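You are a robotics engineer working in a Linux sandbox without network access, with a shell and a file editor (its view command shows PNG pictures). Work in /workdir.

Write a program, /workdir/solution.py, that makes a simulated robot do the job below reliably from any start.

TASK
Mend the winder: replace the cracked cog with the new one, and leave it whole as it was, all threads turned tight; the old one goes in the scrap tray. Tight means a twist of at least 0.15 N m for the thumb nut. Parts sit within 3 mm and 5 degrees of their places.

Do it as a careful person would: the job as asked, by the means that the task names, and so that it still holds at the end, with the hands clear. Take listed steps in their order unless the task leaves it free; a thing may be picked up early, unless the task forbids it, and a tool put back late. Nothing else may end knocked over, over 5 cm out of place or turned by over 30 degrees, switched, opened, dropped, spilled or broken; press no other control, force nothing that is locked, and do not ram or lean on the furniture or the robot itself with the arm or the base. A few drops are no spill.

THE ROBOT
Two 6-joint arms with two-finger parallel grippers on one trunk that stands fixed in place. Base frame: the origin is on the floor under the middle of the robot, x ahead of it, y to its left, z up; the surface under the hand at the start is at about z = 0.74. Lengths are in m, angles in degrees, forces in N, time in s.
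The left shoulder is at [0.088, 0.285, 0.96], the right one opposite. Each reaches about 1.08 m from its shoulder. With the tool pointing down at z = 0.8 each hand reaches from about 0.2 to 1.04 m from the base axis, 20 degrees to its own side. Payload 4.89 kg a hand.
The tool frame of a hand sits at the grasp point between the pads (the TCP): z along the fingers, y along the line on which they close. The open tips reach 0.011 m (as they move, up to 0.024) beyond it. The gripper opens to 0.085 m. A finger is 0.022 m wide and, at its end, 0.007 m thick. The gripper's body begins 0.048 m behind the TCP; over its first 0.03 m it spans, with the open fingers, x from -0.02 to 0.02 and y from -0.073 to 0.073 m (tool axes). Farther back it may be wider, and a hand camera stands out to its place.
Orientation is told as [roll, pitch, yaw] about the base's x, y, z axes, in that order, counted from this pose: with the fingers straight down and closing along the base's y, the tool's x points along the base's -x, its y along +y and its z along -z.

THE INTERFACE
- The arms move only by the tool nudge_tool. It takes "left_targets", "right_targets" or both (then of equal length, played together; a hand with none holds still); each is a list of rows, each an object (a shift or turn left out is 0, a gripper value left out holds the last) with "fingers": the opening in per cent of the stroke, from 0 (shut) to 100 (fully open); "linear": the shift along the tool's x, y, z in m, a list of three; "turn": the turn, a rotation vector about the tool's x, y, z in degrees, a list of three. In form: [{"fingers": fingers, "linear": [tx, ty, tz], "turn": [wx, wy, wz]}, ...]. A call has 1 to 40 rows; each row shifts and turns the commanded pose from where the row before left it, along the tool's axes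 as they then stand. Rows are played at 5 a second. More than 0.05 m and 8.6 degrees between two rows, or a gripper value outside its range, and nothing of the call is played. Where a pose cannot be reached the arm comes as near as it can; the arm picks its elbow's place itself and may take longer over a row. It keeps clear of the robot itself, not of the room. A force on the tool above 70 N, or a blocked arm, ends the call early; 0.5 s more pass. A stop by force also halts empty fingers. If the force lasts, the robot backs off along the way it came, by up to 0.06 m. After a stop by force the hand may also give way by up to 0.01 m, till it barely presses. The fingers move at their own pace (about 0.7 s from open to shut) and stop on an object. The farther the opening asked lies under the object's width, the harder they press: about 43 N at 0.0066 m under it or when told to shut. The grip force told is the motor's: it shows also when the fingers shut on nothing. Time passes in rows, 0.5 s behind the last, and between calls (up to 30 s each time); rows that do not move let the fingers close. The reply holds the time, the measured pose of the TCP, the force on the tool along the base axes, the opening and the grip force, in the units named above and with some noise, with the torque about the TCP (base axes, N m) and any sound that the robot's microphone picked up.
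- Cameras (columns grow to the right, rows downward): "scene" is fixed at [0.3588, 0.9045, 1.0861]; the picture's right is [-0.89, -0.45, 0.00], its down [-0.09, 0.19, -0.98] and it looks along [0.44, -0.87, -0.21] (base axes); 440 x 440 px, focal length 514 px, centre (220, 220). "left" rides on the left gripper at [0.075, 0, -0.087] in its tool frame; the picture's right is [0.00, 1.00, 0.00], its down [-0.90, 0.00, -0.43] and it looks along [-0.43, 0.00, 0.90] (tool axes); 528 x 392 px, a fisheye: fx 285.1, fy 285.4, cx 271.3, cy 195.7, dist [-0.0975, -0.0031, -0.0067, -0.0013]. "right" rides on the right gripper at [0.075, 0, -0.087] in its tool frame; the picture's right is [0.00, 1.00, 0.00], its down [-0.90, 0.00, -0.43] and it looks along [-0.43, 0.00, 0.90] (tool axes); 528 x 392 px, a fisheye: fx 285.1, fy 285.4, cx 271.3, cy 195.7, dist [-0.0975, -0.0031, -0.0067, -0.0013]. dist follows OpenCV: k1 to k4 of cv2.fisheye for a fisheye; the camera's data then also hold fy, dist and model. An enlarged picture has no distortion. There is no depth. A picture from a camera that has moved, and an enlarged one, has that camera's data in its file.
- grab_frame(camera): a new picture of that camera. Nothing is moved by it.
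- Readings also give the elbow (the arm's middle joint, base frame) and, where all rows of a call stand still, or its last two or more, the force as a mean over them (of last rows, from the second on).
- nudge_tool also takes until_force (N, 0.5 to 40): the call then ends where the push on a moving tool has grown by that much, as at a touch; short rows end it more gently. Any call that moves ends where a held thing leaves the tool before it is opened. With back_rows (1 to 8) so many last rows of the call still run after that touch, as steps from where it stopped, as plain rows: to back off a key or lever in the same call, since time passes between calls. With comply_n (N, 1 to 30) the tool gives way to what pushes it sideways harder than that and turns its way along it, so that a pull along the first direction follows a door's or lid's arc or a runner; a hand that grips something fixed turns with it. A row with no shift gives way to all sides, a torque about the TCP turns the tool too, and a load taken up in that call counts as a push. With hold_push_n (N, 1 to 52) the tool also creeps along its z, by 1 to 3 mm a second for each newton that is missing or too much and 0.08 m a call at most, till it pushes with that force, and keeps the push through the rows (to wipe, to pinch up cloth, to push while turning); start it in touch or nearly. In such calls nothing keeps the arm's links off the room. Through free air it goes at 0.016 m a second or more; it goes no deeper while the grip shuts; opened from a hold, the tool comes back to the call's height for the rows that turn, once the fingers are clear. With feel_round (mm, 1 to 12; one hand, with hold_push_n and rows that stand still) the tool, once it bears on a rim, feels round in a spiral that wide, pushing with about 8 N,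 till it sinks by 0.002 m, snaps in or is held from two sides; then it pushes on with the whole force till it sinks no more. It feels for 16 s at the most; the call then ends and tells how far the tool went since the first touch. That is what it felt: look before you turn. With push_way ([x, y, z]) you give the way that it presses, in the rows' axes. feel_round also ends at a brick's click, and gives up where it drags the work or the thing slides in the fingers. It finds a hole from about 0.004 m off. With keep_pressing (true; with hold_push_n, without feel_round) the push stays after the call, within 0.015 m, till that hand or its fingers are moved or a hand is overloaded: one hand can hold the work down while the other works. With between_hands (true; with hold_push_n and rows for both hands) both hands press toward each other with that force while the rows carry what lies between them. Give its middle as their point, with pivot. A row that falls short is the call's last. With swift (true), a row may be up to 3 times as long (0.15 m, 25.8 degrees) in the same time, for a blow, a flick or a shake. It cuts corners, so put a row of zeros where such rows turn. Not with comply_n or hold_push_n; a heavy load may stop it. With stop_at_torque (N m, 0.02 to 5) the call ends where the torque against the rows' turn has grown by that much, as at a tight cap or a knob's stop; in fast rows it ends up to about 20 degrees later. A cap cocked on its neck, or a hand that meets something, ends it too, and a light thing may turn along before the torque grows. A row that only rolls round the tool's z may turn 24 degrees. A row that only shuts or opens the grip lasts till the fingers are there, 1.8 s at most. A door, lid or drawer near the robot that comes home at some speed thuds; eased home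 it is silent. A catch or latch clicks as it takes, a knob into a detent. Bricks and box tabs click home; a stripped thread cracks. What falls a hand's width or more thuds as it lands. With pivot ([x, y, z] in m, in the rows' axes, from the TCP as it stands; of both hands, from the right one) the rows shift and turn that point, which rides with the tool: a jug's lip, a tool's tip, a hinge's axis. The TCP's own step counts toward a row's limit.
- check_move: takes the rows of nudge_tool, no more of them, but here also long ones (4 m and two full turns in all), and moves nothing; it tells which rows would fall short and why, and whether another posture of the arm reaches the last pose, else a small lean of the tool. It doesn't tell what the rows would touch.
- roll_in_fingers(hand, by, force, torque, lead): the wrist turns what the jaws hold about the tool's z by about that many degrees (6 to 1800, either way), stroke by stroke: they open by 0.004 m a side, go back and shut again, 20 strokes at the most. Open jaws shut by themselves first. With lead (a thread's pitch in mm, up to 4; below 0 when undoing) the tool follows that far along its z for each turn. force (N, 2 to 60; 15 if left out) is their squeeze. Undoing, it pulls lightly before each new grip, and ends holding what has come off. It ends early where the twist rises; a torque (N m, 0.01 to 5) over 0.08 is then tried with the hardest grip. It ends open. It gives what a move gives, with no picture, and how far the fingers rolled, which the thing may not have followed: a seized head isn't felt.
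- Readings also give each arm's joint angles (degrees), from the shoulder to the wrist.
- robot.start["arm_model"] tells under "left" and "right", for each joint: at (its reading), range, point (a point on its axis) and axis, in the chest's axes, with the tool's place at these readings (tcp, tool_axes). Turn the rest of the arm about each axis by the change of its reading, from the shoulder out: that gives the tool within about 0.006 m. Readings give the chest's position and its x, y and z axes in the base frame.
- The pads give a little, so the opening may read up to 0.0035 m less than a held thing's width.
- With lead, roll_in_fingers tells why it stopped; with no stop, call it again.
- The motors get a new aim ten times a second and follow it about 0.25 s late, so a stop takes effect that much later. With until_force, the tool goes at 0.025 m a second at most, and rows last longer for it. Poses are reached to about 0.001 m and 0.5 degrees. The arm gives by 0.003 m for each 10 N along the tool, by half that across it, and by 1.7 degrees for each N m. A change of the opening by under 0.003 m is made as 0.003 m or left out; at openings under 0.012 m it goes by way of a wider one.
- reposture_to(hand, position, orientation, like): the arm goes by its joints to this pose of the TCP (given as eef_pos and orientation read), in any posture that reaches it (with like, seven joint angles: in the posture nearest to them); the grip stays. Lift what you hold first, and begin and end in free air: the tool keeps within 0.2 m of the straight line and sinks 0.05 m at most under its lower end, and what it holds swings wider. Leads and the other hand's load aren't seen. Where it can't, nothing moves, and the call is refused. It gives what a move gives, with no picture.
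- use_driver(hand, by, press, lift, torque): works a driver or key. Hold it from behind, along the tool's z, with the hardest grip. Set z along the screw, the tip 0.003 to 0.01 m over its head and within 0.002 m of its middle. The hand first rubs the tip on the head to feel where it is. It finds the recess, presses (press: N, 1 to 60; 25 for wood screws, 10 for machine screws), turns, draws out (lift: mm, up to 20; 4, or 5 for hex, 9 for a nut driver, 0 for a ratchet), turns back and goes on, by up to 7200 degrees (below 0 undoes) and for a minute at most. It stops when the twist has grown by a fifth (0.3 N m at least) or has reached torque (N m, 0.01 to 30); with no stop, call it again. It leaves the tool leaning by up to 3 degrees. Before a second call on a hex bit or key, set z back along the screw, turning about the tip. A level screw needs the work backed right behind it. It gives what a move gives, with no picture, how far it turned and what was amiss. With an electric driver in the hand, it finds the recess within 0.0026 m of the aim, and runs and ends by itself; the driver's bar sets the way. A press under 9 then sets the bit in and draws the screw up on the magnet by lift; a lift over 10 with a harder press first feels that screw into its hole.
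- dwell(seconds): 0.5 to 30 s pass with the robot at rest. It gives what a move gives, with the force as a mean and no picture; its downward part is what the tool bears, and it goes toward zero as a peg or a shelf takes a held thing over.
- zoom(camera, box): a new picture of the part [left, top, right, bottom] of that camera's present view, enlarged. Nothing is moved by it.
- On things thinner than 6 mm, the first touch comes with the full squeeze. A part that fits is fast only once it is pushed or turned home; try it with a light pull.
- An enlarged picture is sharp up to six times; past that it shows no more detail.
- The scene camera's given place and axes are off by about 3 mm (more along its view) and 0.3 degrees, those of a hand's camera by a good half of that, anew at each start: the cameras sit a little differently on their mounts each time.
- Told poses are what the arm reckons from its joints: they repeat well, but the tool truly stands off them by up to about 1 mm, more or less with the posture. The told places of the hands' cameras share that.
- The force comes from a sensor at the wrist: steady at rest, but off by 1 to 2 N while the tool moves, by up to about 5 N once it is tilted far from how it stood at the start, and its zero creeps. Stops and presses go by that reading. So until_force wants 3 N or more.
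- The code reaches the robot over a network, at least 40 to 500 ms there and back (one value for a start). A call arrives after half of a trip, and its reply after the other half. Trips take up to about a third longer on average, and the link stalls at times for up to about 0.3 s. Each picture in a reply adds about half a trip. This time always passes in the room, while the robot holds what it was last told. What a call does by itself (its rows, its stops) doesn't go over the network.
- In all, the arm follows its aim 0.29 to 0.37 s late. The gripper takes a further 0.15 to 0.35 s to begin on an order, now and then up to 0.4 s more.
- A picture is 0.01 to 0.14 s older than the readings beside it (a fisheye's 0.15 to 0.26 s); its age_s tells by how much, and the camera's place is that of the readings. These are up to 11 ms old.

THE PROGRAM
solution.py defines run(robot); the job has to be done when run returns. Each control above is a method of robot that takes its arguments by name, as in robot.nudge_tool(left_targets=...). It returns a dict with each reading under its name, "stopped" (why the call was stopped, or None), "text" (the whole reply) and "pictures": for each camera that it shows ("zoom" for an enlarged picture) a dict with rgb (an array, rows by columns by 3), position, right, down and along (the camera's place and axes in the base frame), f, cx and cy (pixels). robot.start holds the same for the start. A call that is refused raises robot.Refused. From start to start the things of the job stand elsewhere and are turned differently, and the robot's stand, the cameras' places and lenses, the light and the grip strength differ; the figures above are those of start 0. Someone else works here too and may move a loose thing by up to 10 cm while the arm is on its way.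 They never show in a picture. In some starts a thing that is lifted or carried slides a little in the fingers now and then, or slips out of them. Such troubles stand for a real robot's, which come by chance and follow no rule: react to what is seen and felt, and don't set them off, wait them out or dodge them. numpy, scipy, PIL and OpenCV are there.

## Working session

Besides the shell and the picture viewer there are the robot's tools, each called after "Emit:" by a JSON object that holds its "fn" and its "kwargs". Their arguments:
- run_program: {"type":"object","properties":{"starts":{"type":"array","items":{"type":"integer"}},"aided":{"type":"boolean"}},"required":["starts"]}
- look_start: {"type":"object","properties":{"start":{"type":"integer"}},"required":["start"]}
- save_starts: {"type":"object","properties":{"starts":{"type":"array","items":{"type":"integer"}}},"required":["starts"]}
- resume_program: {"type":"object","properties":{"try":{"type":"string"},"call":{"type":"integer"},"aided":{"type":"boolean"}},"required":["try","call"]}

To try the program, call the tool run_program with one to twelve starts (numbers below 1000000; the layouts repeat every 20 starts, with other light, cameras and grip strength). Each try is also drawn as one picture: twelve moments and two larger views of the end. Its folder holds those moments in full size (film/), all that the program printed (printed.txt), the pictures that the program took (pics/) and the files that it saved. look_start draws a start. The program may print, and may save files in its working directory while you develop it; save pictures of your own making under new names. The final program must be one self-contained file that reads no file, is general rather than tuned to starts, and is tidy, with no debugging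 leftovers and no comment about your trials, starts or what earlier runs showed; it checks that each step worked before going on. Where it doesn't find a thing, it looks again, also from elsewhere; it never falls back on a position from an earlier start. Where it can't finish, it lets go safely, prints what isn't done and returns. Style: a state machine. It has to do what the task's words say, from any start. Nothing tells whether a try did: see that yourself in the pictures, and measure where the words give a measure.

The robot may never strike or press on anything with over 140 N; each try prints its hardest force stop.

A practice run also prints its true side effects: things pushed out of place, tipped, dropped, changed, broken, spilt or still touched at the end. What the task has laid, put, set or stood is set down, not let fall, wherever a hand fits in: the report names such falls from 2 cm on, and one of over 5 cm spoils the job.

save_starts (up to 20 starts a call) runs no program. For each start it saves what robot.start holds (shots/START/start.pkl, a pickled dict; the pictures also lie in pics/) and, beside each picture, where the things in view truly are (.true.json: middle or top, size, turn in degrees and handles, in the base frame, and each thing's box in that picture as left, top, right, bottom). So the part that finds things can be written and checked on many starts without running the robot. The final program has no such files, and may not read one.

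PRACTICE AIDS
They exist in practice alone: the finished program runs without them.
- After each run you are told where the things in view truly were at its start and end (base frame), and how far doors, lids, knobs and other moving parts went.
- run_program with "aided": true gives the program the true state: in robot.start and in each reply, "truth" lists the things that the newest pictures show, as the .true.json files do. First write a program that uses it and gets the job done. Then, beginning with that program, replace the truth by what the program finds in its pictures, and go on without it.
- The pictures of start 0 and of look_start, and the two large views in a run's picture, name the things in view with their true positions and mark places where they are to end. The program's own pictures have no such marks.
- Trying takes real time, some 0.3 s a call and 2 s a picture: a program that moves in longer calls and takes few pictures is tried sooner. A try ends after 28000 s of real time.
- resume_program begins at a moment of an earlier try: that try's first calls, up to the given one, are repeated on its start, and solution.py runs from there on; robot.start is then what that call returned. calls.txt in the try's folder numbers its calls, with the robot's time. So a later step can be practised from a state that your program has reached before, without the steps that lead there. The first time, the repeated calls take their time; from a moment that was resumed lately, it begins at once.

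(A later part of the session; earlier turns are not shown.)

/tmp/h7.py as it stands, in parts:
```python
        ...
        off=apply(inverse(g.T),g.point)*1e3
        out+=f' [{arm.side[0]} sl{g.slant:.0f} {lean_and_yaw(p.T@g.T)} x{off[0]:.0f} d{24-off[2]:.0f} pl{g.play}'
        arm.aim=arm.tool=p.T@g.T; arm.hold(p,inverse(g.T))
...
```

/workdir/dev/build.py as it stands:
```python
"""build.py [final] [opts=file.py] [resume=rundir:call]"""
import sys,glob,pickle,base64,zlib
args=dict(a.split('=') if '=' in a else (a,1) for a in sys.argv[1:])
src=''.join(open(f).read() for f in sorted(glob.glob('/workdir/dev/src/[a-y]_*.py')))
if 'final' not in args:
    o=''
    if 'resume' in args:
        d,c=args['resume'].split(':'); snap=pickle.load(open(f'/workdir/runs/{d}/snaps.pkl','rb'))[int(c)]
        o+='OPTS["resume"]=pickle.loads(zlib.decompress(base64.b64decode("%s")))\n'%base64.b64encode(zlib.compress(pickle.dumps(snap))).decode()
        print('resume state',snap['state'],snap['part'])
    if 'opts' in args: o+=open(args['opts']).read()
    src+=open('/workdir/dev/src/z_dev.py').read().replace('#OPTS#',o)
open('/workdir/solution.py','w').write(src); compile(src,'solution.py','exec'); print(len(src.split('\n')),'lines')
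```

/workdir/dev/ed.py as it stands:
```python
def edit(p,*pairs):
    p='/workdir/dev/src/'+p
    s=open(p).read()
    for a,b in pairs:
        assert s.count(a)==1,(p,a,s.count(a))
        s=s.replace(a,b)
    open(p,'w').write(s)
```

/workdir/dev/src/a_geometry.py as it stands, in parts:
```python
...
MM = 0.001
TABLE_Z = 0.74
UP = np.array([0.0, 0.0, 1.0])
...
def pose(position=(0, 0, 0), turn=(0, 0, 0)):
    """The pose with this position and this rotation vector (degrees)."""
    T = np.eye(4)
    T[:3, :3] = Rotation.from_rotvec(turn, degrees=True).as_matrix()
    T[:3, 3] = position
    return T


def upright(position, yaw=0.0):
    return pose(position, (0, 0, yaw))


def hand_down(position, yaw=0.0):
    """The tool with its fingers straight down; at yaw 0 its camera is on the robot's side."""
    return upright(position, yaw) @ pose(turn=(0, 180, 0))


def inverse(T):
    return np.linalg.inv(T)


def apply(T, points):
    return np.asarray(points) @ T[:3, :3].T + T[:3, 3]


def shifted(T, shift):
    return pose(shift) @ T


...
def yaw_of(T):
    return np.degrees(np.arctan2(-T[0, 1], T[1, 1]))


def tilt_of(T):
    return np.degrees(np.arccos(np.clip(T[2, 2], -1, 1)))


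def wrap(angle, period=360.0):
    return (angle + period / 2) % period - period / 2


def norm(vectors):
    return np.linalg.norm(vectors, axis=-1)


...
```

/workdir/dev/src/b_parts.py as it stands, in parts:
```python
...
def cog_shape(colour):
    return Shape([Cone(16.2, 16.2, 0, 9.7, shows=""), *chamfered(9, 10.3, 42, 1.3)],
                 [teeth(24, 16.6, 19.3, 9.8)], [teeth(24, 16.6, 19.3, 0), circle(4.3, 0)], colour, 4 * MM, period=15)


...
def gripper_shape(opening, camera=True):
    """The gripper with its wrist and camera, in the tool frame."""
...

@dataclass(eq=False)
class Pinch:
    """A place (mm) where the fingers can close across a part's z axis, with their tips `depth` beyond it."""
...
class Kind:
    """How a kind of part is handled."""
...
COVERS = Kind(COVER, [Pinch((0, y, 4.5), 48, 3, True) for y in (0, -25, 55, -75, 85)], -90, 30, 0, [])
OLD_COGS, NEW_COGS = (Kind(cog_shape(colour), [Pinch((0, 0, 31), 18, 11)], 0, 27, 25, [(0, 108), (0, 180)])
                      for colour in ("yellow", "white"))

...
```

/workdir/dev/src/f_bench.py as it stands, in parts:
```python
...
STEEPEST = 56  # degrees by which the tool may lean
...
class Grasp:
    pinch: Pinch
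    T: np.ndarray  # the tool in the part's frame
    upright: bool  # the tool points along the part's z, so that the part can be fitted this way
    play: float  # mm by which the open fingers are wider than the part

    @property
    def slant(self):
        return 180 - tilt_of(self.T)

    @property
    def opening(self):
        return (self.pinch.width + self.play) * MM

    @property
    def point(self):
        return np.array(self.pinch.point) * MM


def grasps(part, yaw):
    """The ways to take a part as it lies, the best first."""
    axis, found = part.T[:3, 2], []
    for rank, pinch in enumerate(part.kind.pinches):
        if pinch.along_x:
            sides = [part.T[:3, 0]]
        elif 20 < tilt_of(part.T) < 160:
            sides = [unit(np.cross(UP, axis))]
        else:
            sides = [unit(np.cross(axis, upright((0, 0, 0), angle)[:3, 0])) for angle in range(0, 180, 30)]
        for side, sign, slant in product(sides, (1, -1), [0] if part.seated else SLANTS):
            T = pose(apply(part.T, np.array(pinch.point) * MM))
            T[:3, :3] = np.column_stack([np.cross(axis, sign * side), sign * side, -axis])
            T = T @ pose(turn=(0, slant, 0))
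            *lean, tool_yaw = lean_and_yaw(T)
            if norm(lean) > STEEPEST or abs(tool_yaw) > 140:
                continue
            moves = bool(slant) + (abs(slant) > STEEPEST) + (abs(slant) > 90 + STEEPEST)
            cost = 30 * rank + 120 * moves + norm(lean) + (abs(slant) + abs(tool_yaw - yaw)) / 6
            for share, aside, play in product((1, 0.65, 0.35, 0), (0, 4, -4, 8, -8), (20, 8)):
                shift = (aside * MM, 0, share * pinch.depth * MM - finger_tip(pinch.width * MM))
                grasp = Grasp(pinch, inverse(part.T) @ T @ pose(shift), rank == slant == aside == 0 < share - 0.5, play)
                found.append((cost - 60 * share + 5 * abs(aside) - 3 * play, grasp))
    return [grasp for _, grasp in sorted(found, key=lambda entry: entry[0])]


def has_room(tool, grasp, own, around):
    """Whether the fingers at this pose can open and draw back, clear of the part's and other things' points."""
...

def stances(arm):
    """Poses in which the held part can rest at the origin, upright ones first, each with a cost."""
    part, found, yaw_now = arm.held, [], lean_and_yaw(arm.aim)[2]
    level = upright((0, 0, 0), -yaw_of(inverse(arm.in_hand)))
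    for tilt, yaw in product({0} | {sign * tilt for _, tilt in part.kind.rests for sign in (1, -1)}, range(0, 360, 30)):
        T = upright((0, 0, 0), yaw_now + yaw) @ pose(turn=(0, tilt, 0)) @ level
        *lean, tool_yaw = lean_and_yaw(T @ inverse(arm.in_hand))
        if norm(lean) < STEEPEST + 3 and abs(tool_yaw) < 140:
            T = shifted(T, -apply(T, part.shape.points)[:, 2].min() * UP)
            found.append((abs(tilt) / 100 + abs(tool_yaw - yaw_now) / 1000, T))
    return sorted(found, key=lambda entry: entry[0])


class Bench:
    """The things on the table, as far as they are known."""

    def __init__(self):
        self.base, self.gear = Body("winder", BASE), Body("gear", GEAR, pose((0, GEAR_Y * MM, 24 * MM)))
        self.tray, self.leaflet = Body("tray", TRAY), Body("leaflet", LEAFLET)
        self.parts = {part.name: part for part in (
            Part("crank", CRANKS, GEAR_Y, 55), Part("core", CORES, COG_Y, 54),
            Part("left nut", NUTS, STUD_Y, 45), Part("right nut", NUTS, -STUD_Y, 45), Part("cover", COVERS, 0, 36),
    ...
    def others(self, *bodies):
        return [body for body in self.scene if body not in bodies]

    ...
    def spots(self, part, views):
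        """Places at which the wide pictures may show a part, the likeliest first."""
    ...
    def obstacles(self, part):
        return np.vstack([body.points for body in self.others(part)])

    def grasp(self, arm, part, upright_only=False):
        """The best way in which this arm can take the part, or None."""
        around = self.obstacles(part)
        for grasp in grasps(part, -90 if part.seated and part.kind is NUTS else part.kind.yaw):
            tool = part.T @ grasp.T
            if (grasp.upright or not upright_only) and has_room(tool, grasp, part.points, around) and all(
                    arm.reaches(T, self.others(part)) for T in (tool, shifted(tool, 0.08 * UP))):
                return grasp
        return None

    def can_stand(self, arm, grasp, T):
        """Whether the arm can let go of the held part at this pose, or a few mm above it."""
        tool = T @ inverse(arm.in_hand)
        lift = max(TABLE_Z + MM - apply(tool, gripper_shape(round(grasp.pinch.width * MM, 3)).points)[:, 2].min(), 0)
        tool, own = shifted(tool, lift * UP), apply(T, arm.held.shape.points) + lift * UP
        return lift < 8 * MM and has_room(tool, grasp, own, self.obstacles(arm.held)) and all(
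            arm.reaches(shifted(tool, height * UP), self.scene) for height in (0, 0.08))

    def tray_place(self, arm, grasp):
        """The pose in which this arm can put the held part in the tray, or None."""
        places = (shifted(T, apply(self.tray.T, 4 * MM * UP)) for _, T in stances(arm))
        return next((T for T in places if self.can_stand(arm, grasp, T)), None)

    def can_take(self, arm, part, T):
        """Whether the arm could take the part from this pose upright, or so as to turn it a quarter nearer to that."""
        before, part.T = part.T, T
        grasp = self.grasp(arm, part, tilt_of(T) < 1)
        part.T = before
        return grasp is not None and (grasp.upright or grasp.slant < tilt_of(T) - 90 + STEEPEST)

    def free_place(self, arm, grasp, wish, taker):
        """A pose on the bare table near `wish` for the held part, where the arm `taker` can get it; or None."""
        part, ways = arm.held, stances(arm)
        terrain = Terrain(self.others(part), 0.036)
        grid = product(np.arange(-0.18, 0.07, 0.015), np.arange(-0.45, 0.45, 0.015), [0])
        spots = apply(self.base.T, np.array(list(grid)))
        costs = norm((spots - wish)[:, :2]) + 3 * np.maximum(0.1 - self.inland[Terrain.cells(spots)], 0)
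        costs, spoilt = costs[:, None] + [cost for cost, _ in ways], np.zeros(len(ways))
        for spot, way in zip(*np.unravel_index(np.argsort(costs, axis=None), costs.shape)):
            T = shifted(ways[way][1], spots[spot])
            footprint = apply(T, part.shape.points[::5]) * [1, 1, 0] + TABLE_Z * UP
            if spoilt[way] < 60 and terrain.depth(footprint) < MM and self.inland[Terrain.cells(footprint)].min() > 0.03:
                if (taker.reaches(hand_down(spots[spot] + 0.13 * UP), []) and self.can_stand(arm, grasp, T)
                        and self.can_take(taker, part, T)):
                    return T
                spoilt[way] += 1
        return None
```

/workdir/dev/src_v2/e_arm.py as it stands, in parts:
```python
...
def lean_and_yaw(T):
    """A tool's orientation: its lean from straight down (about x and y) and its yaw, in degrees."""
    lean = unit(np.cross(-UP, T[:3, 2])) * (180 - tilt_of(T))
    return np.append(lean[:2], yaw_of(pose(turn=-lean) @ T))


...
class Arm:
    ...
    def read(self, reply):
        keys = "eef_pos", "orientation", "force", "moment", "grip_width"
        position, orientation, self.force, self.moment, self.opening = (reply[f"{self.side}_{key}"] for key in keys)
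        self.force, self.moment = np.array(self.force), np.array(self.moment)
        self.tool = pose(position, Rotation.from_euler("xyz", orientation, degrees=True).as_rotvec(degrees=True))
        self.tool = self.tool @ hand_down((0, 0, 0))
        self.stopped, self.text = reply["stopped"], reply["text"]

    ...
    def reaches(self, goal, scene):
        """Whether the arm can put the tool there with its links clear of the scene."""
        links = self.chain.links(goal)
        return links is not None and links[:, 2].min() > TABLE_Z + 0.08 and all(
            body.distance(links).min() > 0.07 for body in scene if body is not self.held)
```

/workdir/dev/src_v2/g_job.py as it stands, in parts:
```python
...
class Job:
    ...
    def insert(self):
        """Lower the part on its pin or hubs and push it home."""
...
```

```bash
cd /workdir; cat > /tmp/e.py <<'E'
import sys; sys.path.insert(0,'dev'); from ed import edit
edit('b_parts.py',('''OLD_COGS, NEW_COGS = (Kind(cog_shape(colour), [Pinch((0, 0, 31), 18, 11)], 0, 27, 25, [(0, 108), (0, 180)])
                      for colour in ("yellow", "white"))''','''OLD_COGS, NEW_COGS = (Kind(cog_shape(colour), [Pinch((0, 0, 31), 18, 11), Pinch((0, 0, 5), 37, 4)], 0, 27, 25,
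                           [(0, 108), (0, 180)]) for colour in ("yellow", "white"))'''))
s=open('dev/src/f_bench.py').read()
i=s.index('def stances(arm):'); j=s.index('class Bench:')
s=s[:i]+'''def lift_for(tool, grasp):
    """How far the tool has to rise for the gripper to clear the table."""
    return max(TABLE_Z + MM - apply(tool, gripper_shape(round(grasp.pinch.width * MM, 3)).points)[:, 2].min(), 0)


def stances(part, grasp, tool):
    """Poses in which the part that this tool holds can be put on the table, upright ones first, each with a cost."""
    found, yaw_now, hand = [], lean_and_yaw(tool)[2], inverse(part.T) @ tool
    for tilt in {0} | {sign * tilt for _, tilt in part.kind.rests for sign in (1, -1)}:
        rest = pose(turn=(0, tilt, 0)) @ upright((0, 0, 0), -yaw_of(hand))
        rest = shifted(rest, (TABLE_Z - apply(rest, part.shape.points)[:, 2].min()) * UP)
        if tilt_of(rest @ hand) > 177 - STEEPEST and lift_for(rest @ hand, grasp) < 8 * MM:
            found += [(abs(tilt) / 100 + abs(yaw - yaw_now) / 1000, upright((0, 0, 0), yaw) @ rest)
                      for yaw in wrap(yaw_now + np.arange(0, 360, 30)) if abs(yaw) < 140]
    return sorted(found, key=lambda entry: entry[0])


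'''+s[j:]
open('dev/src/f_bench.py','w').write(s)
edit('f_bench.py',
('''    @property
    def slant(self):
        return 180 - tilt_of(self.T)
''','''    @property
    def quarters(self):
        return quarters(180 - tilt_of(self.T))
'''),
('''@dataclass
class Grasp:''','''def quarters(slant):
    """How many quarter turns from upright a part stays that the tool holds at this slant to its axis."""
    return int((abs(slant) + 90 - STEEPEST) // 90)


@dataclass
class Grasp:'''),
('''            moves = bool(slant) + (abs(slant) > STEEPEST) + (abs(slant) > 90 + STEEPEST)
            cost = 30 * rank + 120 * moves + norm(lean)''','''            cost = 30 * rank + 120 * (bool(slant) + quarters(slant)) + norm(lean)'''),
('''            if (grasp.upright or not upright_only) and has_room(tool, grasp, part.points, around) and all(
                    arm.reaches(T, self.others(part)) for T in (tool, shifted(tool, 0.08 * UP))):
                return grasp
''','''            if ((grasp.upright or not upright_only) and has_room(tool, grasp, part.points, around)
                    and any(quarters(tilt_of(T)) <= grasp.quarters for _, T in stances(part, grasp, tool))
                    and all(arm.reaches(T, self.others(part)) for T in (tool, shifted(tool, 0.08 * UP)))):
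                return grasp
'''),
('''        tool = T @ inverse(arm.in_hand)
        lift = max(TABLE_Z + MM - apply(tool, gripper_shape(round(grasp.pinch.width * MM, 3)).points)[:, 2].min(), 0)
        tool, own = shifted(tool, lift * UP), apply(T, arm.held.shape.points) + lift * UP
        return lift < 8 * MM and has_room(tool, grasp, own, self.obstacles(arm.held)) and all(
''','''        T = shifted(T, lift_for(T @ inverse(arm.in_hand), grasp) * UP)
        tool = T @ inverse(arm.in_hand)
        return has_room(tool, grasp, apply(T, arm.held.shape.points), self.obstacles(arm.held)) and all(
'''),
('''        places = (shifted(T, apply(self.tray.T, 4 * MM * UP)) for _, T in stances(arm))
''','''        floor = apply(self.tray.T, (4 * MM - TABLE_Z) * UP)
        places = (shifted(T, floor) for _, T in stances(arm.held, grasp, arm.tool))
'''),
('''(grasp.upright or grasp.slant < tilt_of(T) - 90 + STEEPEST)''','''(grasp.upright or grasp.quarters < quarters(tilt_of(T)))'''),
('''        part, ways = arm.held, stances(arm)
''','''        part, ways = arm.held, stances(arm.held, grasp, arm.tool)
'''),
('''np.arange(-0.45, 0.45, 0.015), [0])''','''np.arange(-0.45, 0.45, 0.015), [-TABLE_Z])'''),
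('''hand_down(spots[spot] + 0.13 * UP)''','''hand_down(T[:3, 3] + 0.13 * UP)'''),
)
E
python3 /tmp/e.py; sed -i 's/sl{g.slant:.0f}/sl{180-tilt_of(g.T):.0f}/' /tmp/h7.py; export OMP_NUM_THREADS=1 OPENBLAS_NUM_THREADS=1; (timeout 500 python3 /tmp/h7.py 1 30 > /tmp/h4a.txt 2>&1 &  timeout 500 python3 /tmp/h7.py 2 30 > /tmp/h4b.txt 2>&1; wait); cat /tmp/h4a.txt /tmp/h4b.txt | grep -v "0: up"
```

```text
6 old cog at [-143.  -13.   42.] tilt 180: [l sl140 [ 20. -35.  30.] x-0 d5 pl20 -> t108 [-16.  28.  30.]] [l sl55 [ 26. -46.  30.] x-0 d5 pl20 -> t0 [-27.  48.  30.]] up 2s
6 left nut at [-83. 104.  10.] tilt 180: [l sl180 [-0. -0. -0.] x-0 d3 pl20 -> t180 [0. 0. 0.]] [l sl140 [40. -0. 90.] x8 d0 pl20 -> t90 [-50.   0.  90.]] [l sl55 [35. -0. 90.] x-0 d4 pl20 -> t0 [-55.   0.  90.]] up 4s
14 old cog at [ -0. -10.  76.] tilt 180: [l sl140 [ 20. -35.  30.] x-0 d5 pl20 -> t108 [-16.  28.  30.]] [l sl55 [ 26. -46.  30.] x-0 d5 pl20 -> t0 [-48.  27.  60.]] up 5s
18 left nut at [  4. 156.  10.] tilt 180: [l sl140 [-40.   0.  90.] x-8 d0 pl20 -> t90 [ 43.  25. 120.]] [l sl47 [-37. -21. 120.] x-0 d4 pl20 -> t0 [ 41.  23. 120.]] up 3s
5 left nut at [-114.  151.   10.] tilt 180: [l sl140 [40. -0. 90.] x8 d0 pl20 -> t90 [-50.   0.  90.]] [l sl55 [35. -0. 90.] x0 d4 pl20 -> t0 [-55.   0.  90.]] up 2s
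4 old cog at [-34.   7.  55.] tilt 108: [l sl110 [ 2. -1. 62.] x-0 d5 pl20 -> t108 [ 2. -1. 62.]] [l sl55 [-47.  25.  62.] x-4 d7 pl20 -> t0 [ 49. -26.  62.]] up 2s
11 old cog at [-99.  -2.  42.] tilt 180: [l sl140 [-0. 40. -0.] x0 d5 pl20 -> t108 [  0. -32.  -0.]] [l sl55 [ 0. 53.  0.] x-4 d7 pl20 -> t0 [  0. -55.   0.]] up 2s
1 old cog at [-9. -1. 55.] tilt 108: [l sl110 [ 0.  2. -8.] x0 d7 pl20 -> t108 [ 0.  2. -8.]] [l sl55 [ -8. -52.  -8.] x-0 d5 pl20 -> t0 [ 8. 54. -8.]] up 2s
18 right nut at [ 83. -68.  10.] tilt 180: [l sl180 [-0. -0.  0.] x4 d3 pl20 -> t180 [-0. -0. -0.]] [l sl140 [40. -0. 90.] x8 d0 pl20 -> t90 [-50.   0.  90.]] [l sl55 [35. -0. 90.] x0 d4 pl20 -> t0 [-48. -27. 120.]] up 5s
2 old cog at [ 38. -77.  43.] tilt 108: [l sl90 [  2. -18.   7.] x-0 d5 pl20 -> t108 [  2. -18.   7.]] [l sl55 [  6. -53.   7.] x8 d4 pl20 -> t0 [-55.  -6.  97.]] up 7s
15 left nut at [-114.  172.   10.] tilt 180: [l sl140 [40. -0. 90.] x8 d0 pl20 -> t90 [-50.   0.  90.]] [l sl55 [35. -0. 90.] x-0 d4 pl20 -> t0 [-55.   0.  90.]] up 2s
5 right nut at [ 84. -89.  12.] tilt 90: NOGRASP 7s
12 left nut at [ 4. 90. 54.] tilt 180: [l sl130 [-50.   0.  90.] x-8 d4 pl20 -> t90 [40. -0. 90.]] [l sl47 [-43.   0.  90.] x0 d4 pl20 -> t0 [ 41. -23.  60.]] up 3s
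10 crank at [-146.    2.   13.] tilt 90: [l sl55 [ 35.  -0. -90.] x-4 d3 pl20 -> t0 [ -0. -55.  -0.]] up 1s
13 old cog at [-115.  -18.   21.] tilt 108: [l sl110 [ 0. -2.  9.] x-0 d7 pl20 -> t108 [ -1.  -2. -21.]] [l sl55 [ 19.  50. -21.] x-4 d7 pl20 -> t0 [-19. -52. -21.]] up 5s
6 left nut at [ 80. 170.  12.] tilt 90: [l sl55 [ 10. -34.  17.] x-0 d4 pl20 -> t0 [-40.  38.  47.]] up 0s
13 right nut at [  75. -173.   10.] tilt 180: [l sl140 [ 35. -20.  60.] x8 d-0 pl20 -> t90 [-50.   0.  90.]] [l sl55 [35. -0. 90.] x-0 d4 pl20 -> t0 [-48. -27. 120.]] up 5s
12 left nut at [-128.  120.   12.] tilt 90: [l sl90 [-0.  0.  4.] x0 d4 pl20 -> t90 [-0. -0.  4.]] [l sl47 [-3. 43.  4.] x0 d4 pl20 -> t0 [  3. -47.   4.]] up 2s
5 right nut at [  -4. -172.   10.] tilt 180: [l sl140 [40. -0. 90.] x8 d-0 pl20 -> t90 [-43.  25.  60.]] [l sl55 [ 30. -18.  60.] x-0 d4 pl20 -> t0 [-48.  27.  60.]] up 12s
13 crank at [-98.  18.  13.] tilt 90: [l sl55 [ -34.    8. -103.] x4 d3 pl20 -> t0 [  54.  -13. -103.]] up 0s
5 crank at [-122.  -24.   13.] tilt 90: NOGRASP 6s
19 crank at [81. 50.  0.] tilt 0: [l sl0 [  0.  -0. -90.] x-0 d9 pl20 -> t0 [  0.  -0. -90.]] up 1s
9 right nut at [-124. -162.   10.] tilt 180: [l sl140 [40. -0. 90.] x8 d-0 pl20 -> t90 [-43.  25.  60.]] [l sl55 [ 30. -18.  60.] x-0 d4 pl20 -> t0 [-55.   0.  90.]] up 12s
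13 old cog at [-140.  -77.   21.] tilt 108: [l sl55 [ 48. -23.  64.] x-0 d5 pl20 -> t0 [-49.  24.  64.]] up 1s
5 old cog at [-43. -74.  64.] tilt 180: [l sl140 [ -0. -40.   0.] x-0 d5 pl20 -> t108 [-0. 32. -0.]] [l sl55 [  0. -53.  -0.] x-0 d5 pl20 -> t0 [ 0. 55.  0.]] up 2s
7 old cog at [-136.  -89.   42.] tilt 180: [l sl140 [ 35. -20.  60.] x-0 d5 pl20 -> t108 [-16.  28.  30.]] [l sl55 [ 26. -46.  30.] x-0 d5 pl20 -> t0 [-48.  27.  60.]] up 2s
19 old cog at [-92. -97.  42.] tilt 180: [l sl140 [ 0. 40.  0.] x-0 d5 pl20 -> t108 [ -0. -32.   0.]] [l sl55 [ 0. 53. -0.] x-8 d11 pl20 -> t0 [ -0. -55.  -0.]] up 8s
7 right nut at [ 81. -77.  12.] tilt 90: NOGRASP 7s
14 right nut at [ -82. -108.   10.] tilt 180: [l sl180 [-0. -0. -0.] x0 d3 pl20 -> t180 [0. 0. 0.]] [l sl140 [40. -0. 90.] x8 d-0 pl20 -> t90 [-50.   0.  90.]] [l sl55 [35. -0. 90.] x0 d4 pl20 -> t0 [-55.   0.  90.]] up 4s
4 old cog at [-106.   -7.   42.] tilt 180: [l sl140 [ 0. 40. -0.] x0 d5 pl20 -> t108 [ -0. -32.   0.]] [l sl55 [-0. 53.  0.] x-4 d7 pl20 -> t0 [ -0. -55.  -0.]] up 4s
4 left nut at [-92. 110.  10.] tilt 180: [l sl180 [ 0. -0. 30.] x-0 d3 pl20 -> t180 [-0.  0. 30.]] [l sl140 [-40.   0.  90.] x-8 d-0 pl20 -> t90 [ 43. -25.  60.]] [l sl47 [-37.  21.  60.] x0 d4 pl20 -> t0 [ 41. -23.  60.]] up 4s
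13 old cog at [-107.  -76.   42.] tilt 180: [l sl140 [-0. 40. -0.] x-0 d5 pl20 -> t108 [-16. -28. -30.]] [l sl55 [ 26.  46. -30.] x-8 d11 pl20 -> t0 [-27. -48. -30.]] up 9s
19 right nut at [-63. -85.  34.] tilt 90: [l sl90 [  0.   0. -12.] x0 d4 pl20 -> t90 [ -0.   0. -12.]] [l sl47 [  9.  42. -12.] x0 d4 pl20 -> t0 [-10. -46. -12.]] up 2s
3 crank at [-76.  23.  13.] tilt 90: [l sl55 [ -6. -34. -10.] x4 d3 pl20 -> t0 [-18.  52.  20.]] up 1s
16 left nut at [-119.  150.   10.] tilt 180: [l sl140 [-40.   0.  90.] x-8 d-0 pl20 -> t90 [ 43. -25.  60.]] [l sl47 [-37.  21.  60.] x0 d4 pl20 -> t0 [ 41. -23.  60.]] up 2s
17 left nut at [12. 55. 57.] tilt 90: [l sl40 [-39. -31. 129.] x-0 d3 pl20 -> t0 [ 31.  25. 129.]] up 1s
2 crank at [-106.   69.   13.] tilt 90: [l sl55 [ -7. -34. -12.] x4 d3 pl20 -> t0 [-17.  52.  18.]] up 0s
```

```bash
cd /workdir; python3 dev/build.py
```

```text
1909 lines
```

Emit:
{"fn": "run_program", "kwargs": {"starts": [0,7,4,5,8,12,14,15,17,18,19,1], "aided": true}}

```text
start 0: the program ran to its end; ended at 1507 s after 610 calls; force stops 0; side effects: none; picture: runs/021_start0/film.png
truly, at the start (base frame, m): large gear middle [0.7, 0.29, 0.785], turned -90.0 degrees; cog middle [0.569, 0.102, 0.761], turned -102.0 degrees; gear cover middle [0.7, 0.26, 0.78], turned -90.0 degrees; yarn core middle [0.7, 0.212, 0.841], turned -90.0 degrees; thumb nut middle [0.7, 0.367, 0.79], turned -90.0 degrees; thumb nut middle [0.7, 0.154, 0.79], turned -90.0 degrees; crank middle [0.7, 0.307, 0.819], turned -90.0 degrees; cracked cog middle [0.7, 0.212, 0.785], turned -90.0 degrees; scrap top [0.738, -0.049, 0.744], turned -56.0 degrees; winder base middle [0.703, 0.243, 0.811], turned -90.0 degrees; scrap tray middle [0.738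, -0.049, 0.752], turned -56.0 degrees
truly, at the end (base frame, m): large gear middle [0.699, 0.29, 0.785], turned -90.0 degrees; cog middle [0.699, 0.212, 0.785], turned -106.0 degrees; gear cover middle [0.699, 0.26, 0.78], turned -90.0 degrees; yarn core middle [0.699, 0.212, 0.841], turned -90.0 degrees; thumb nut middle [0.699, 0.367, 0.79], turned 37.0 degrees; thumb nut middle [0.698, 0.154, 0.79], turned 61.0 degrees; crank middle [0.629, 0.344, 0.768], turned 2.0 degrees; cracked cog middle [0.737, -0.05, 0.765], turned -91.0 degrees; scrap top [0.738, -0.049, 0.744], turned -56.0 degrees
Stopped, because the crank was not found. Not done: fit the crank.

start 7: the program ran to its end; ended at 1049 s after 516 calls; force stops 0; side effects: none; picture: runs/021_start7/film.png
truly, at the start (base frame, m): large gear middle [0.7, 0.09, 0.785], turned -90.0 degrees; cog middle [0.6, -0.173, 0.761], turned -151.0 degrees; gear cover middle [0.7, 0.06, 0.78], turned -90.0 degrees; yarn core middle [0.7, 0.012, 0.841], turned -90.0 degrees; thumb nut middle [0.7, 0.167, 0.79], turned -90.0 degrees; thumb nut middle [0.7, -0.046, 0.79], turned -90.0 degrees; crank middle [0.7, 0.107, 0.819], turned -90.0 degrees; scrap top [0.769, -0.297, 0.744], turned -90.0 degrees; winder base middle [0.703, 0.043, 0.811], turned -90.0 degrees; scrap tray middle [0.769, -0.297, 0.752], turned -90.0 degrees; leaflet middle [0.973, 0.061, 0.873], turned -100.0 degrees
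truly, at the end (base frame, m): large gear middle [0.698, 0.09, 0.785], turned -90.0 degrees; gear cover middle [0.699, 0.061, 0.78], turned -90.0 degrees; yarn core middle [0.698, 0.012, 0.841], turned -89.0 degrees; thumb nut middle [0.699, 0.167, 0.79], turned 59.0 degrees; thumb nut middle [0.698, -0.046, 0.79], turned 57.0 degrees; crank middle [0.699, 0.107, 0.819], turned -90.0 degrees; cracked cog middle [0.77, -0.298, 0.765], turned -91.0 degrees; scrap top [0.769, -0.297, 0.744], turned -90.0 degrees

start 4: the program ran to its end; ended at 1128 s after 537 calls; force stops 0; side effects: none; picture: runs/021_start4/film.png
truly, at the start (base frame, m): large gear middle [0.75, 0.14, 0.785], turned -90.0 degrees; cog middle [0.681, -0.099, 0.761], turned -5.0 degrees; gear cover middle [0.75, 0.11, 0.78], turned -90.0 degrees; yarn core middle [0.75, 0.062, 0.841], turned -90.0 degrees; thumb nut middle [0.75, 0.217, 0.79], turned -90.0 degrees; thumb nut middle [0.75, 0.004, 0.79], turned -90.0 degrees; crank middle [0.75, 0.157, 0.819], turned -90.0 degrees; cracked cog middle [0.75, 0.062, 0.785], turned -90.0 degrees; scrap top [0.652, -0.225, 0.744], turned -109.0 degrees; scrap tray middle [0.652, -0.225, 0.752], turned -109.0 degrees; winder base middle [0.753, 0.093, 0.811], turned -90.0 degrees
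truly, at the end (base frame, m): large gear middle [0.749, 0.139, 0.785], turned -90.0 degrees; cog middle [0.749, 0.061, 0.785], turned -1.0 degrees; gear cover middle [0.749, 0.11, 0.78], turned -90.0 degrees; yarn core middle [0.748, 0.061, 0.841], turned -90.0 degrees; thumb nut middle [0.749, 0.216, 0.79], turned 60.0 degrees; thumb nut middle [0.748, 0.003, 0.79], turned 53.0 degrees; crank middle [0.749, 0.157, 0.819], turned -91.0 degrees; cracked cog middle [0.652, -0.223, 0.765], turned -90.0 degrees; scrap top [0.652, -0.225, 0.744], turned -109.0 degrees

start 5: the program ran to its end; ended at 1090 s after 482 calls; force stops 0; side effects: none; picture: runs/021_start5/film.png
truly, at the start (base frame, m): large gear middle [0.7, 0.29, 0.785], turned -90.0 degrees; cog middle [0.729, -0.019, 0.761], turned -164.0 degrees; gear cover middle [0.7, 0.26, 0.78], turned -90.0 degrees; yarn core middle [0.7, 0.212, 0.841], turned -90.0 degrees; thumb nut middle [0.7, 0.367, 0.79], turned -90.0 degrees; thumb nut middle [0.7, 0.154, 0.79], turned -90.0 degrees; crank middle [0.7, 0.307, 0.819], turned -90.0 degrees; cracked cog middle [0.7, 0.212, 0.785], turned -90.0 degrees; scrap top [0.598, 0.014, 0.744], turned -165.0 degrees; winder base middle [0.703, 0.243, 0.811], turned -90.0 degrees; scrap tray middle [0.598, 0.014, 0.752], turned -165.0 degrees
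truly, at the end (base frame, m): large gear middle [0.699, 0.29, 0.785], turned -90.0 degrees; cog middle [0.699, 0.211, 0.785], turned -166.0 degrees; gear cover middle [0.699, 0.26, 0.78], turned -90.0 degrees; yarn core middle [0.699, 0.211, 0.841], turned -90.0 degrees; thumb nut middle [0.699, 0.367, 0.79], turned 54.0 degrees; thumb nut middle [0.699, 0.154, 0.79], turned 63.0 degrees; crank middle [0.699, 0.307, 0.819], turned -90.0 degrees; cracked cog middle [0.597, 0.014, 0.765], turned -90.0 degrees; scrap top [0.598, 0.014, 0.744], turned -165.0 degrees

start 8: the program ran to its end; ended at 1124 s after 482 calls; force stops 0; side effects: none; picture: runs/021_start8/film.png
truly, at the start (base frame, m): large gear middle [0.7, 0.19, 0.785], turned -90.0 degrees; cog middle [0.584, 0.103, 0.761], turned 145.0 degrees; gear cover middle [0.7, 0.16, 0.78], turned -90.0 degrees; yarn core middle [0.7, 0.112, 0.841], turned -90.0 degrees; thumb nut middle [0.7, 0.267, 0.79], turned -90.0 degrees; thumb nut middle [0.7, 0.054, 0.79], turned -90.0 degrees; crank middle [0.7, 0.207, 0.819], turned -90.0 degrees; cracked cog middle [0.7, 0.112, 0.785], turned -90.0 degrees; scrap top [0.61, -0.097, 0.744], turned -64.0 degrees; scrap tray middle [0.61, -0.097, 0.752], turned -64.0 degrees; winder base middle [0.703, 0.143, 0.811], turned -90.0 degrees
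truly, at the end (base frame, m): large gear middle [0.699, 0.19, 0.785], turned -90.0 degrees; cog middle [0.699, 0.112, 0.785], turned 149.0 degrees; gear cover middle [0.699, 0.161, 0.78], turned -91.0 degrees; yarn core middle [0.698, 0.112, 0.841], turned -85.0 degrees; thumb nut middle [0.7, 0.267, 0.79], turned 63.0 degrees; thumb nut middle [0.698, 0.054, 0.79], turned 54.0 degrees; crank middle [0.7, 0.207, 0.819], turned -92.0 degrees; cracked cog middle [0.61, -0.097, 0.765], turned -91.0 degrees; scrap top [0.61, -0.097, 0.744], turned -64.0 degrees

start 12: the program ran to its end; ended at 2721 s after 912 calls; force stops 0; side effects: none; picture: runs/021_start12/film.png
truly, at the start (base frame, m): large gear middle [0.75, 0.14, 0.785], turned -90.0 degrees; cog middle [0.641, -0.177, 0.761], turned -18.0 degrees; gear cover middle [0.75, 0.11, 0.78], turned -90.0 degrees; yarn core middle [0.75, 0.062, 0.841], turned -90.0 degrees; thumb nut middle [0.75, 0.217, 0.79], turned -90.0 degrees; thumb nut middle [0.75, 0.004, 0.79], turned -90.0 degrees; crank middle [0.75, 0.157, 0.819], turned -90.0 degrees; cracked cog middle [0.75, 0.062, 0.785], turned -90.0 degrees; scrap top [0.747, -0.18, 0.744], turned 1.0 degrees; scrap tray middle [0.747, -0.18, 0.752], turned 1.0 degrees; winder base middle [0.753, 0.093, 0.811], turned -90.0 degrees
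truly, at the end (base frame, m): large gear middle [0.749, 0.139, 0.785], turned -90.0 degrees; cog middle [0.748, 0.061, 0.785], turned -15.0 degrees; gear cover middle [0.749, 0.109, 0.78], turned -90.0 degrees; yarn core middle [0.749, 0.062, 0.841], turned -90.0 degrees; thumb nut middle [0.749, 0.216, 0.79], turned 170.0 degrees; thumb nut middle [0.748, 0.003, 0.79], turned -98.0 degrees; crank middle [0.734, 0.179, 0.79], turned 0.0 degrees; cracked cog middle [0.747, -0.179, 0.765], turned -98.0 degrees; scrap top [0.747, -0.18, 0.744], turned 1.0 degrees
Stopped, because the tries to fit the crank did not work. Not done: fit the crank.

start 14: the program ran to its end; ended at 1130 s after 509 calls; force stops 0; side effects: none; picture: runs/021_start14/film.png
truly, at the start (base frame, m): large gear middle [0.75, 0.29, 0.785], turned -90.0 degrees; cog middle [0.689, -0.097, 0.761], turned 41.0 degrees; gear cover middle [0.75, 0.261, 0.78], turned -90.0 degrees; yarn core middle [0.75, 0.212, 0.841], turned -90.0 degrees; thumb nut middle [0.75, 0.367, 0.79], turned -90.0 degrees; thumb nut middle [0.75, 0.154, 0.79], turned -90.0 degrees; crank middle [0.75, 0.308, 0.819], turned -90.0 degrees; cracked cog middle [0.75, 0.212, 0.785], turned -90.0 degrees; scrap top [0.91, -0.113, 0.744], turned -78.0 degrees; winder base middle [0.753, 0.243, 0.811], turned -90.0 degrees; scrap tray middle [0.91, -0.113, 0.752], turned -78.0 degrees
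truly, at the end (base frame, m): large gear middle [0.749, 0.29, 0.785], turned -90.0 degrees; cog middle [0.749, 0.212, 0.785], turned 45.0 degrees; gear cover middle [0.749, 0.261, 0.78], turned -90.0 degrees; yarn core middle [0.749, 0.213, 0.841], turned -90.0 degrees; thumb nut middle [0.749, 0.367, 0.79], turned 59.0 degrees; thumb nut middle [0.749, 0.154, 0.79], turned 55.0 degrees; crank middle [0.749, 0.308, 0.819], turned -90.0 degrees; cracked cog middle [0.908, -0.113, 0.765], turned -91.0 degrees; scrap top [0.91, -0.113, 0.744], turned -78.0 degrees

start 15: the program ran to its end; ended at 1143 s after 584 calls; force stops 0; side effects: none; picture: runs/021_start15/film.png
truly, at the start (base frame, m): large gear middle [0.65, 0.09, 0.785], turned -90.0 degrees; cog middle [0.628, -0.148, 0.761], turned -66.0 degrees; gear cover middle [0.65, 0.06, 0.78], turned -90.0 degrees; yarn core middle [0.65, 0.012, 0.841], turned -90.0 degrees; thumb nut middle [0.65, 0.167, 0.79], turned -90.0 degrees; thumb nut middle [0.65, -0.046, 0.79], turned -90.0 degrees; crank middle [0.65, 0.107, 0.819], turned -90.0 degrees; scrap top [0.739, -0.323, 0.744], turned -96.0 degrees; winder base middle [0.653, 0.043, 0.811], turned -90.0 degrees; scrap tray middle [0.739, -0.323, 0.752], turned -96.0 degrees
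truly, at the end (base frame, m): large gear middle [0.65, 0.089, 0.785], turned -90.0 degrees; cog middle [0.65, 0.011, 0.785], turned -15.0 degrees; gear cover middle [0.65, 0.06, 0.78], turned -90.0 degrees; yarn core middle [0.65, 0.012, 0.841], turned -90.0 degrees; thumb nut middle [0.65, 0.166, 0.79], turned 77.0 degrees; thumb nut middle [0.65, -0.047, 0.79], turned 61.0 degrees; crank middle [0.65, 0.107, 0.819], turned -91.0 degrees; cracked cog middle [0.736, -0.322, 0.765], turned -91.0 degrees; scrap top [0.739, -0.323, 0.744], turned -96.0 degrees

start 17: the program ran to its end; ended at 967 s after 480 calls; force stops 0; side effects: none; picture: runs/021_start17/film.png
truly, at the start (base frame, m): large gear middle [0.7, 0.29, 0.785], turned -90.0 degrees; cog middle [0.759, -0.008, 0.761], turned 104.0 degrees; gear cover middle [0.7, 0.261, 0.78], turned -90.0 degrees; yarn core middle [0.7, 0.212, 0.841], turned -90.0 degrees; thumb nut middle [0.7, 0.367, 0.79], turned -90.0 degrees; thumb nut middle [0.7, 0.154, 0.79], turned -90.0 degrees; crank middle [0.7, 0.308, 0.819], turned -90.0 degrees; cracked cog middle [0.7, 0.212, 0.785], turned -90.0 degrees; scrap top [0.648, 0.009, 0.744], turned 77.0 degrees; scrap tray middle [0.648, 0.009, 0.752], turned 77.0 degrees; winder base middle [0.703, 0.243, 0.811], turned -90.0 degrees
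truly, at the end (base frame, m): large gear middle [0.699, 0.29, 0.785], turned -90.0 degrees; cog middle [0.698, 0.212, 0.785], turned 104.0 degrees; gear cover middle [0.698, 0.26, 0.78], turned -91.0 degrees; yarn core middle [0.698, 0.212, 0.841], turned -91.0 degrees; thumb nut middle [0.699, 0.367, 0.79], turned 63.0 degrees; thumb nut middle [0.698, 0.154, 0.79], turned 56.0 degrees; crank middle [0.699, 0.307, 0.819], turned -91.0 degrees; cracked cog middle [0.647, 0.009, 0.765], turned -90.0 degrees; scrap top [0.648, 0.009, 0.744], turned 77.0 degrees

start 18: the program ran to its end; ended at 948 s after 491 calls; force stops 0; side effects: none; picture: runs/021_start18/film.png
truly, at the start (base frame, m): large gear middle [0.7, 0.14, 0.785], turned -90.0 degrees; cog middle [0.72, -0.113, 0.761], turned -129.0 degrees; gear cover middle [0.7, 0.11, 0.78], turned -90.0 degrees; yarn core middle [0.7, 0.062, 0.841], turned -90.0 degrees; thumb nut middle [0.7, 0.217, 0.79], turned -90.0 degrees; thumb nut middle [0.7, 0.004, 0.79], turned -90.0 degrees; crank middle [0.7, 0.157, 0.819], turned -90.0 degrees; cracked cog middle [0.7, 0.062, 0.785], turned -90.0 degrees; scrap top [0.641, -0.23, 0.744], turned -78.0 degrees; scrap tray middle [0.641, -0.23, 0.752], turned -78.0 degrees; winder base middle [0.703, 0.093, 0.811], turned -90.0 degrees
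truly, at the end (base frame, m): large gear middle [0.699, 0.14, 0.785], turned -90.0 degrees; cog middle [0.699, 0.062, 0.785], turned -136.0 degrees; gear cover middle [0.7, 0.111, 0.78], turned -90.0 degrees; yarn core middle [0.7, 0.062, 0.841], turned -91.0 degrees; thumb nut middle [0.7, 0.217, 0.79], turned 57.0 degrees; thumb nut middle [0.699, 0.004, 0.79], turned 62.0 degrees; crank middle [0.699, 0.157, 0.819], turned -90.0 degrees; cracked cog middle [0.641, -0.23, 0.765], turned -90.0 degrees; scrap top [0.641, -0.23, 0.744], turned -78.0 degrees

start 19: the program ran to its end; ended at 1457 s after 610 calls; force stops 0; side effects: none; picture: runs/021_start19/film.png
truly, at the start (base frame, m): large gear middle [0.65, 0.29, 0.785], turned -90.0 degrees; cog middle [0.527, 0.119, 0.761], turned -41.0 degrees; gear cover middle [0.65, 0.26, 0.78], turned -90.0 degrees; yarn core middle [0.65, 0.212, 0.841], turned -90.0 degrees; thumb nut middle [0.65, 0.367, 0.79], turned -90.0 degrees; thumb nut middle [0.65, 0.154, 0.79], turned -90.0 degrees; crank middle [0.65, 0.307, 0.819], turned -90.0 degrees; cracked cog middle [0.65, 0.212, 0.785], turned -90.0 degrees; scrap top [0.639, -0.103, 0.744], turned 164.0 degrees; scrap tray middle [0.639, -0.103, 0.752], turned 164.0 degrees; winder base middle [0.653, 0.243, 0.811], turned -90.0 degrees
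truly, at the end (base frame, m): large gear middle [0.649, 0.29, 0.785], turned -90.0 degrees; cog middle [0.649, 0.212, 0.785], turned -16.0 degrees; gear cover middle [0.649, 0.261, 0.78], turned -90.0 degrees; yarn core middle [0.649, 0.212, 0.841], turned -90.0 degrees; thumb nut middle [0.65, 0.367, 0.79], turned 56.0 degrees; thumb nut middle [0.649, 0.154, 0.79], turned 51.0 degrees; crank middle [0.527, 0.324, 0.751], turned -107.0 degrees; cracked cog middle [0.638, -0.102, 0.765], turned -77.0 degrees; scrap top [0.639, -0.103, 0.744], turned 164.0 degrees
Stopped, because the crank was not found. Not done: fit the crank.

start 1: the program ran to its end; ended at 1029 s after 477 calls; force stops 0; side effects: none; picture: runs/021_start1/film.png
truly, at the start (base frame, m): large gear middle [0.65, 0.19, 0.785], turned -90.0 degrees; cog middle [0.541, -0.012, 0.761], turned -110.0 degrees; gear cover middle [0.65, 0.16, 0.78], turned -90.0 degrees; yarn core middle [0.65, 0.112, 0.841], turned -90.0 degrees; thumb nut middle [0.65, 0.267, 0.79], turned -90.0 degrees; thumb nut middle [0.65, 0.054, 0.79], turned -90.0 degrees; crank middle [0.65, 0.207, 0.819], turned -90.0 degrees; scrap top [0.675, -0.082, 0.744], turned 101.0 degrees; scrap tray middle [0.675, -0.082, 0.752], turned 101.0 degrees; leaflet middle [0.864, 0.023, 0.873], turned -90.0 degrees
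truly, at the end (base frame, m): large gear middle [0.648, 0.189, 0.785], turned -90.0 degrees; gear cover middle [0.648, 0.16, 0.78], turned -90.0 degrees; yarn core middle [0.649, 0.111, 0.841], turned -89.0 degrees; thumb nut middle [0.649, 0.266, 0.79], turned 56.0 degrees; thumb nut middle [0.649, 0.053, 0.79], turned -117.0 degrees; crank middle [0.648, 0.207, 0.819], turned -90.0 degrees; cracked cog middle [0.674, -0.082, 0.765], turned -92.0 degrees; scrap top [0.675, -0.082, 0.744], turned 101.0 degrees
```

```bash
cd /workdir; for s in 0 7 4 5 8 12 14 15 17 18 19 1; do echo == $s; awk '/^\[#/{st=$0} /DROPPED/{print st; print} /missing.*\[\x27/{print st; print} /^\[#.*(search|back_off)/{print prev} {prev=$0}' runs/021_start$s/log.txt | cut -c1-150 | head -16; done
```

```text
== 0
    measure left nut p069 False [0.12] (582.3,396.1,740.0) yaw 179.5 tilt 0.0 0.1s
[#465 t1021] fit_part fit crank left tries 1
   DROPPED the crank slipped out of the fingers (658.4,291.2,815.5) yaw -0.5 tilt 0.3
      play#468 5  tool [658.6 291.5 904.7] yaw -90.5 e [-0.22  0.01  0.4 ] F [-0.9 -0.3 -0.5] M [ 0.09 -0.07 -0.04] w 45.9   
== 7
    measure core p081 False [0.08] (565.3,15.5,740.0) yaw 0.3 tilt 0.0 0.1s
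== 4
== 5
== 8
== 12
      play#285 4 {'until_force': 6} tool [629.6 -25.2 766.4] yaw 90.4 e [ 0.34 -0.08  0.39] F [-0.5 -0.5 -0.3] M [ 0.03 -0.05  0.  ] w 43.9   
[#315 t717] fit_part fit right nut left tries 3
   DROPPED the right nut slipped out of the fingers (671.6,-64.9,750.8) yaw 47.3 tilt 0.3
[#316 t719] recover fit right nut left tries 4
[#414 t959] fit_part fit left nut left tries 1
   DROPPED the left nut slipped out of the fingers (738.9,232.1,806.5) yaw -179.8 tilt 0.3
[#415 t962] recover fit left nut left tries 2
[#564 t1306] fit_part fit crank left tries 1
   DROPPED the crank slipped out of the fingers (738.6,138.9,819.1) yaw -0.5 tilt 0.2
      play#567 5  tool [738.4 138.8 906.8] yaw -90.5 e [-0.51  0.11 -0.1 ] F [ 0.  -0.2 -1.2] M [-0.02  0.02 -0.02] w 46.0   
    grasp right False None 3.3s
    grasp right False None 3.2s
    grasp right False None 3.2s
    grasp right False None 4.4s
    grasp right False None 3.0s
    grasp right False None 3.1s
== 14
== 15
[#189 t387] put_down take off cover left tries 1
   DROPPED the cover slipped out of the fingers (651.2,144.7,816.8) yaw 0.0 tilt 0.2
[#190 t389] recover take off cover left tries 1
      play#302 3 {'hold_push_n': 12, 'feel_round': 4} tool [649.   11.5 826.6] yaw 5.8 e [0. 0. 0.] F [0.6 0.  0.5] M [ 0.01 -0.06  0.01] w 17.1 stopp
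[#306 t600] put_down fit new cog left tries 3
   DROPPED the new cog slipped out of the fingers (670.2,-60.3,802.9) yaw 59.9 tilt 0.2
[#307 t603] recover fit new cog left tries 3
== 17
== 18
== 19
[#174 t386] locate take off cover left tries 0
    missing p038 ['crank'] [0.58, 0.82, 0.46] 0.4s
[#465 t998] fit_part fit crank left tries 1
   DROPPED the crank slipped out of the fingers (574.4,308.8,788.8) yaw 15.8 tilt 0.1
      play#468 5  tool [574.2 308.8 876.5] yaw -74.2 e [-0.23  0.1  -0.5 ] F [1.  0.8 0.4] M [-0.1   0.14 -0.02] w 45.9   
== 1
```

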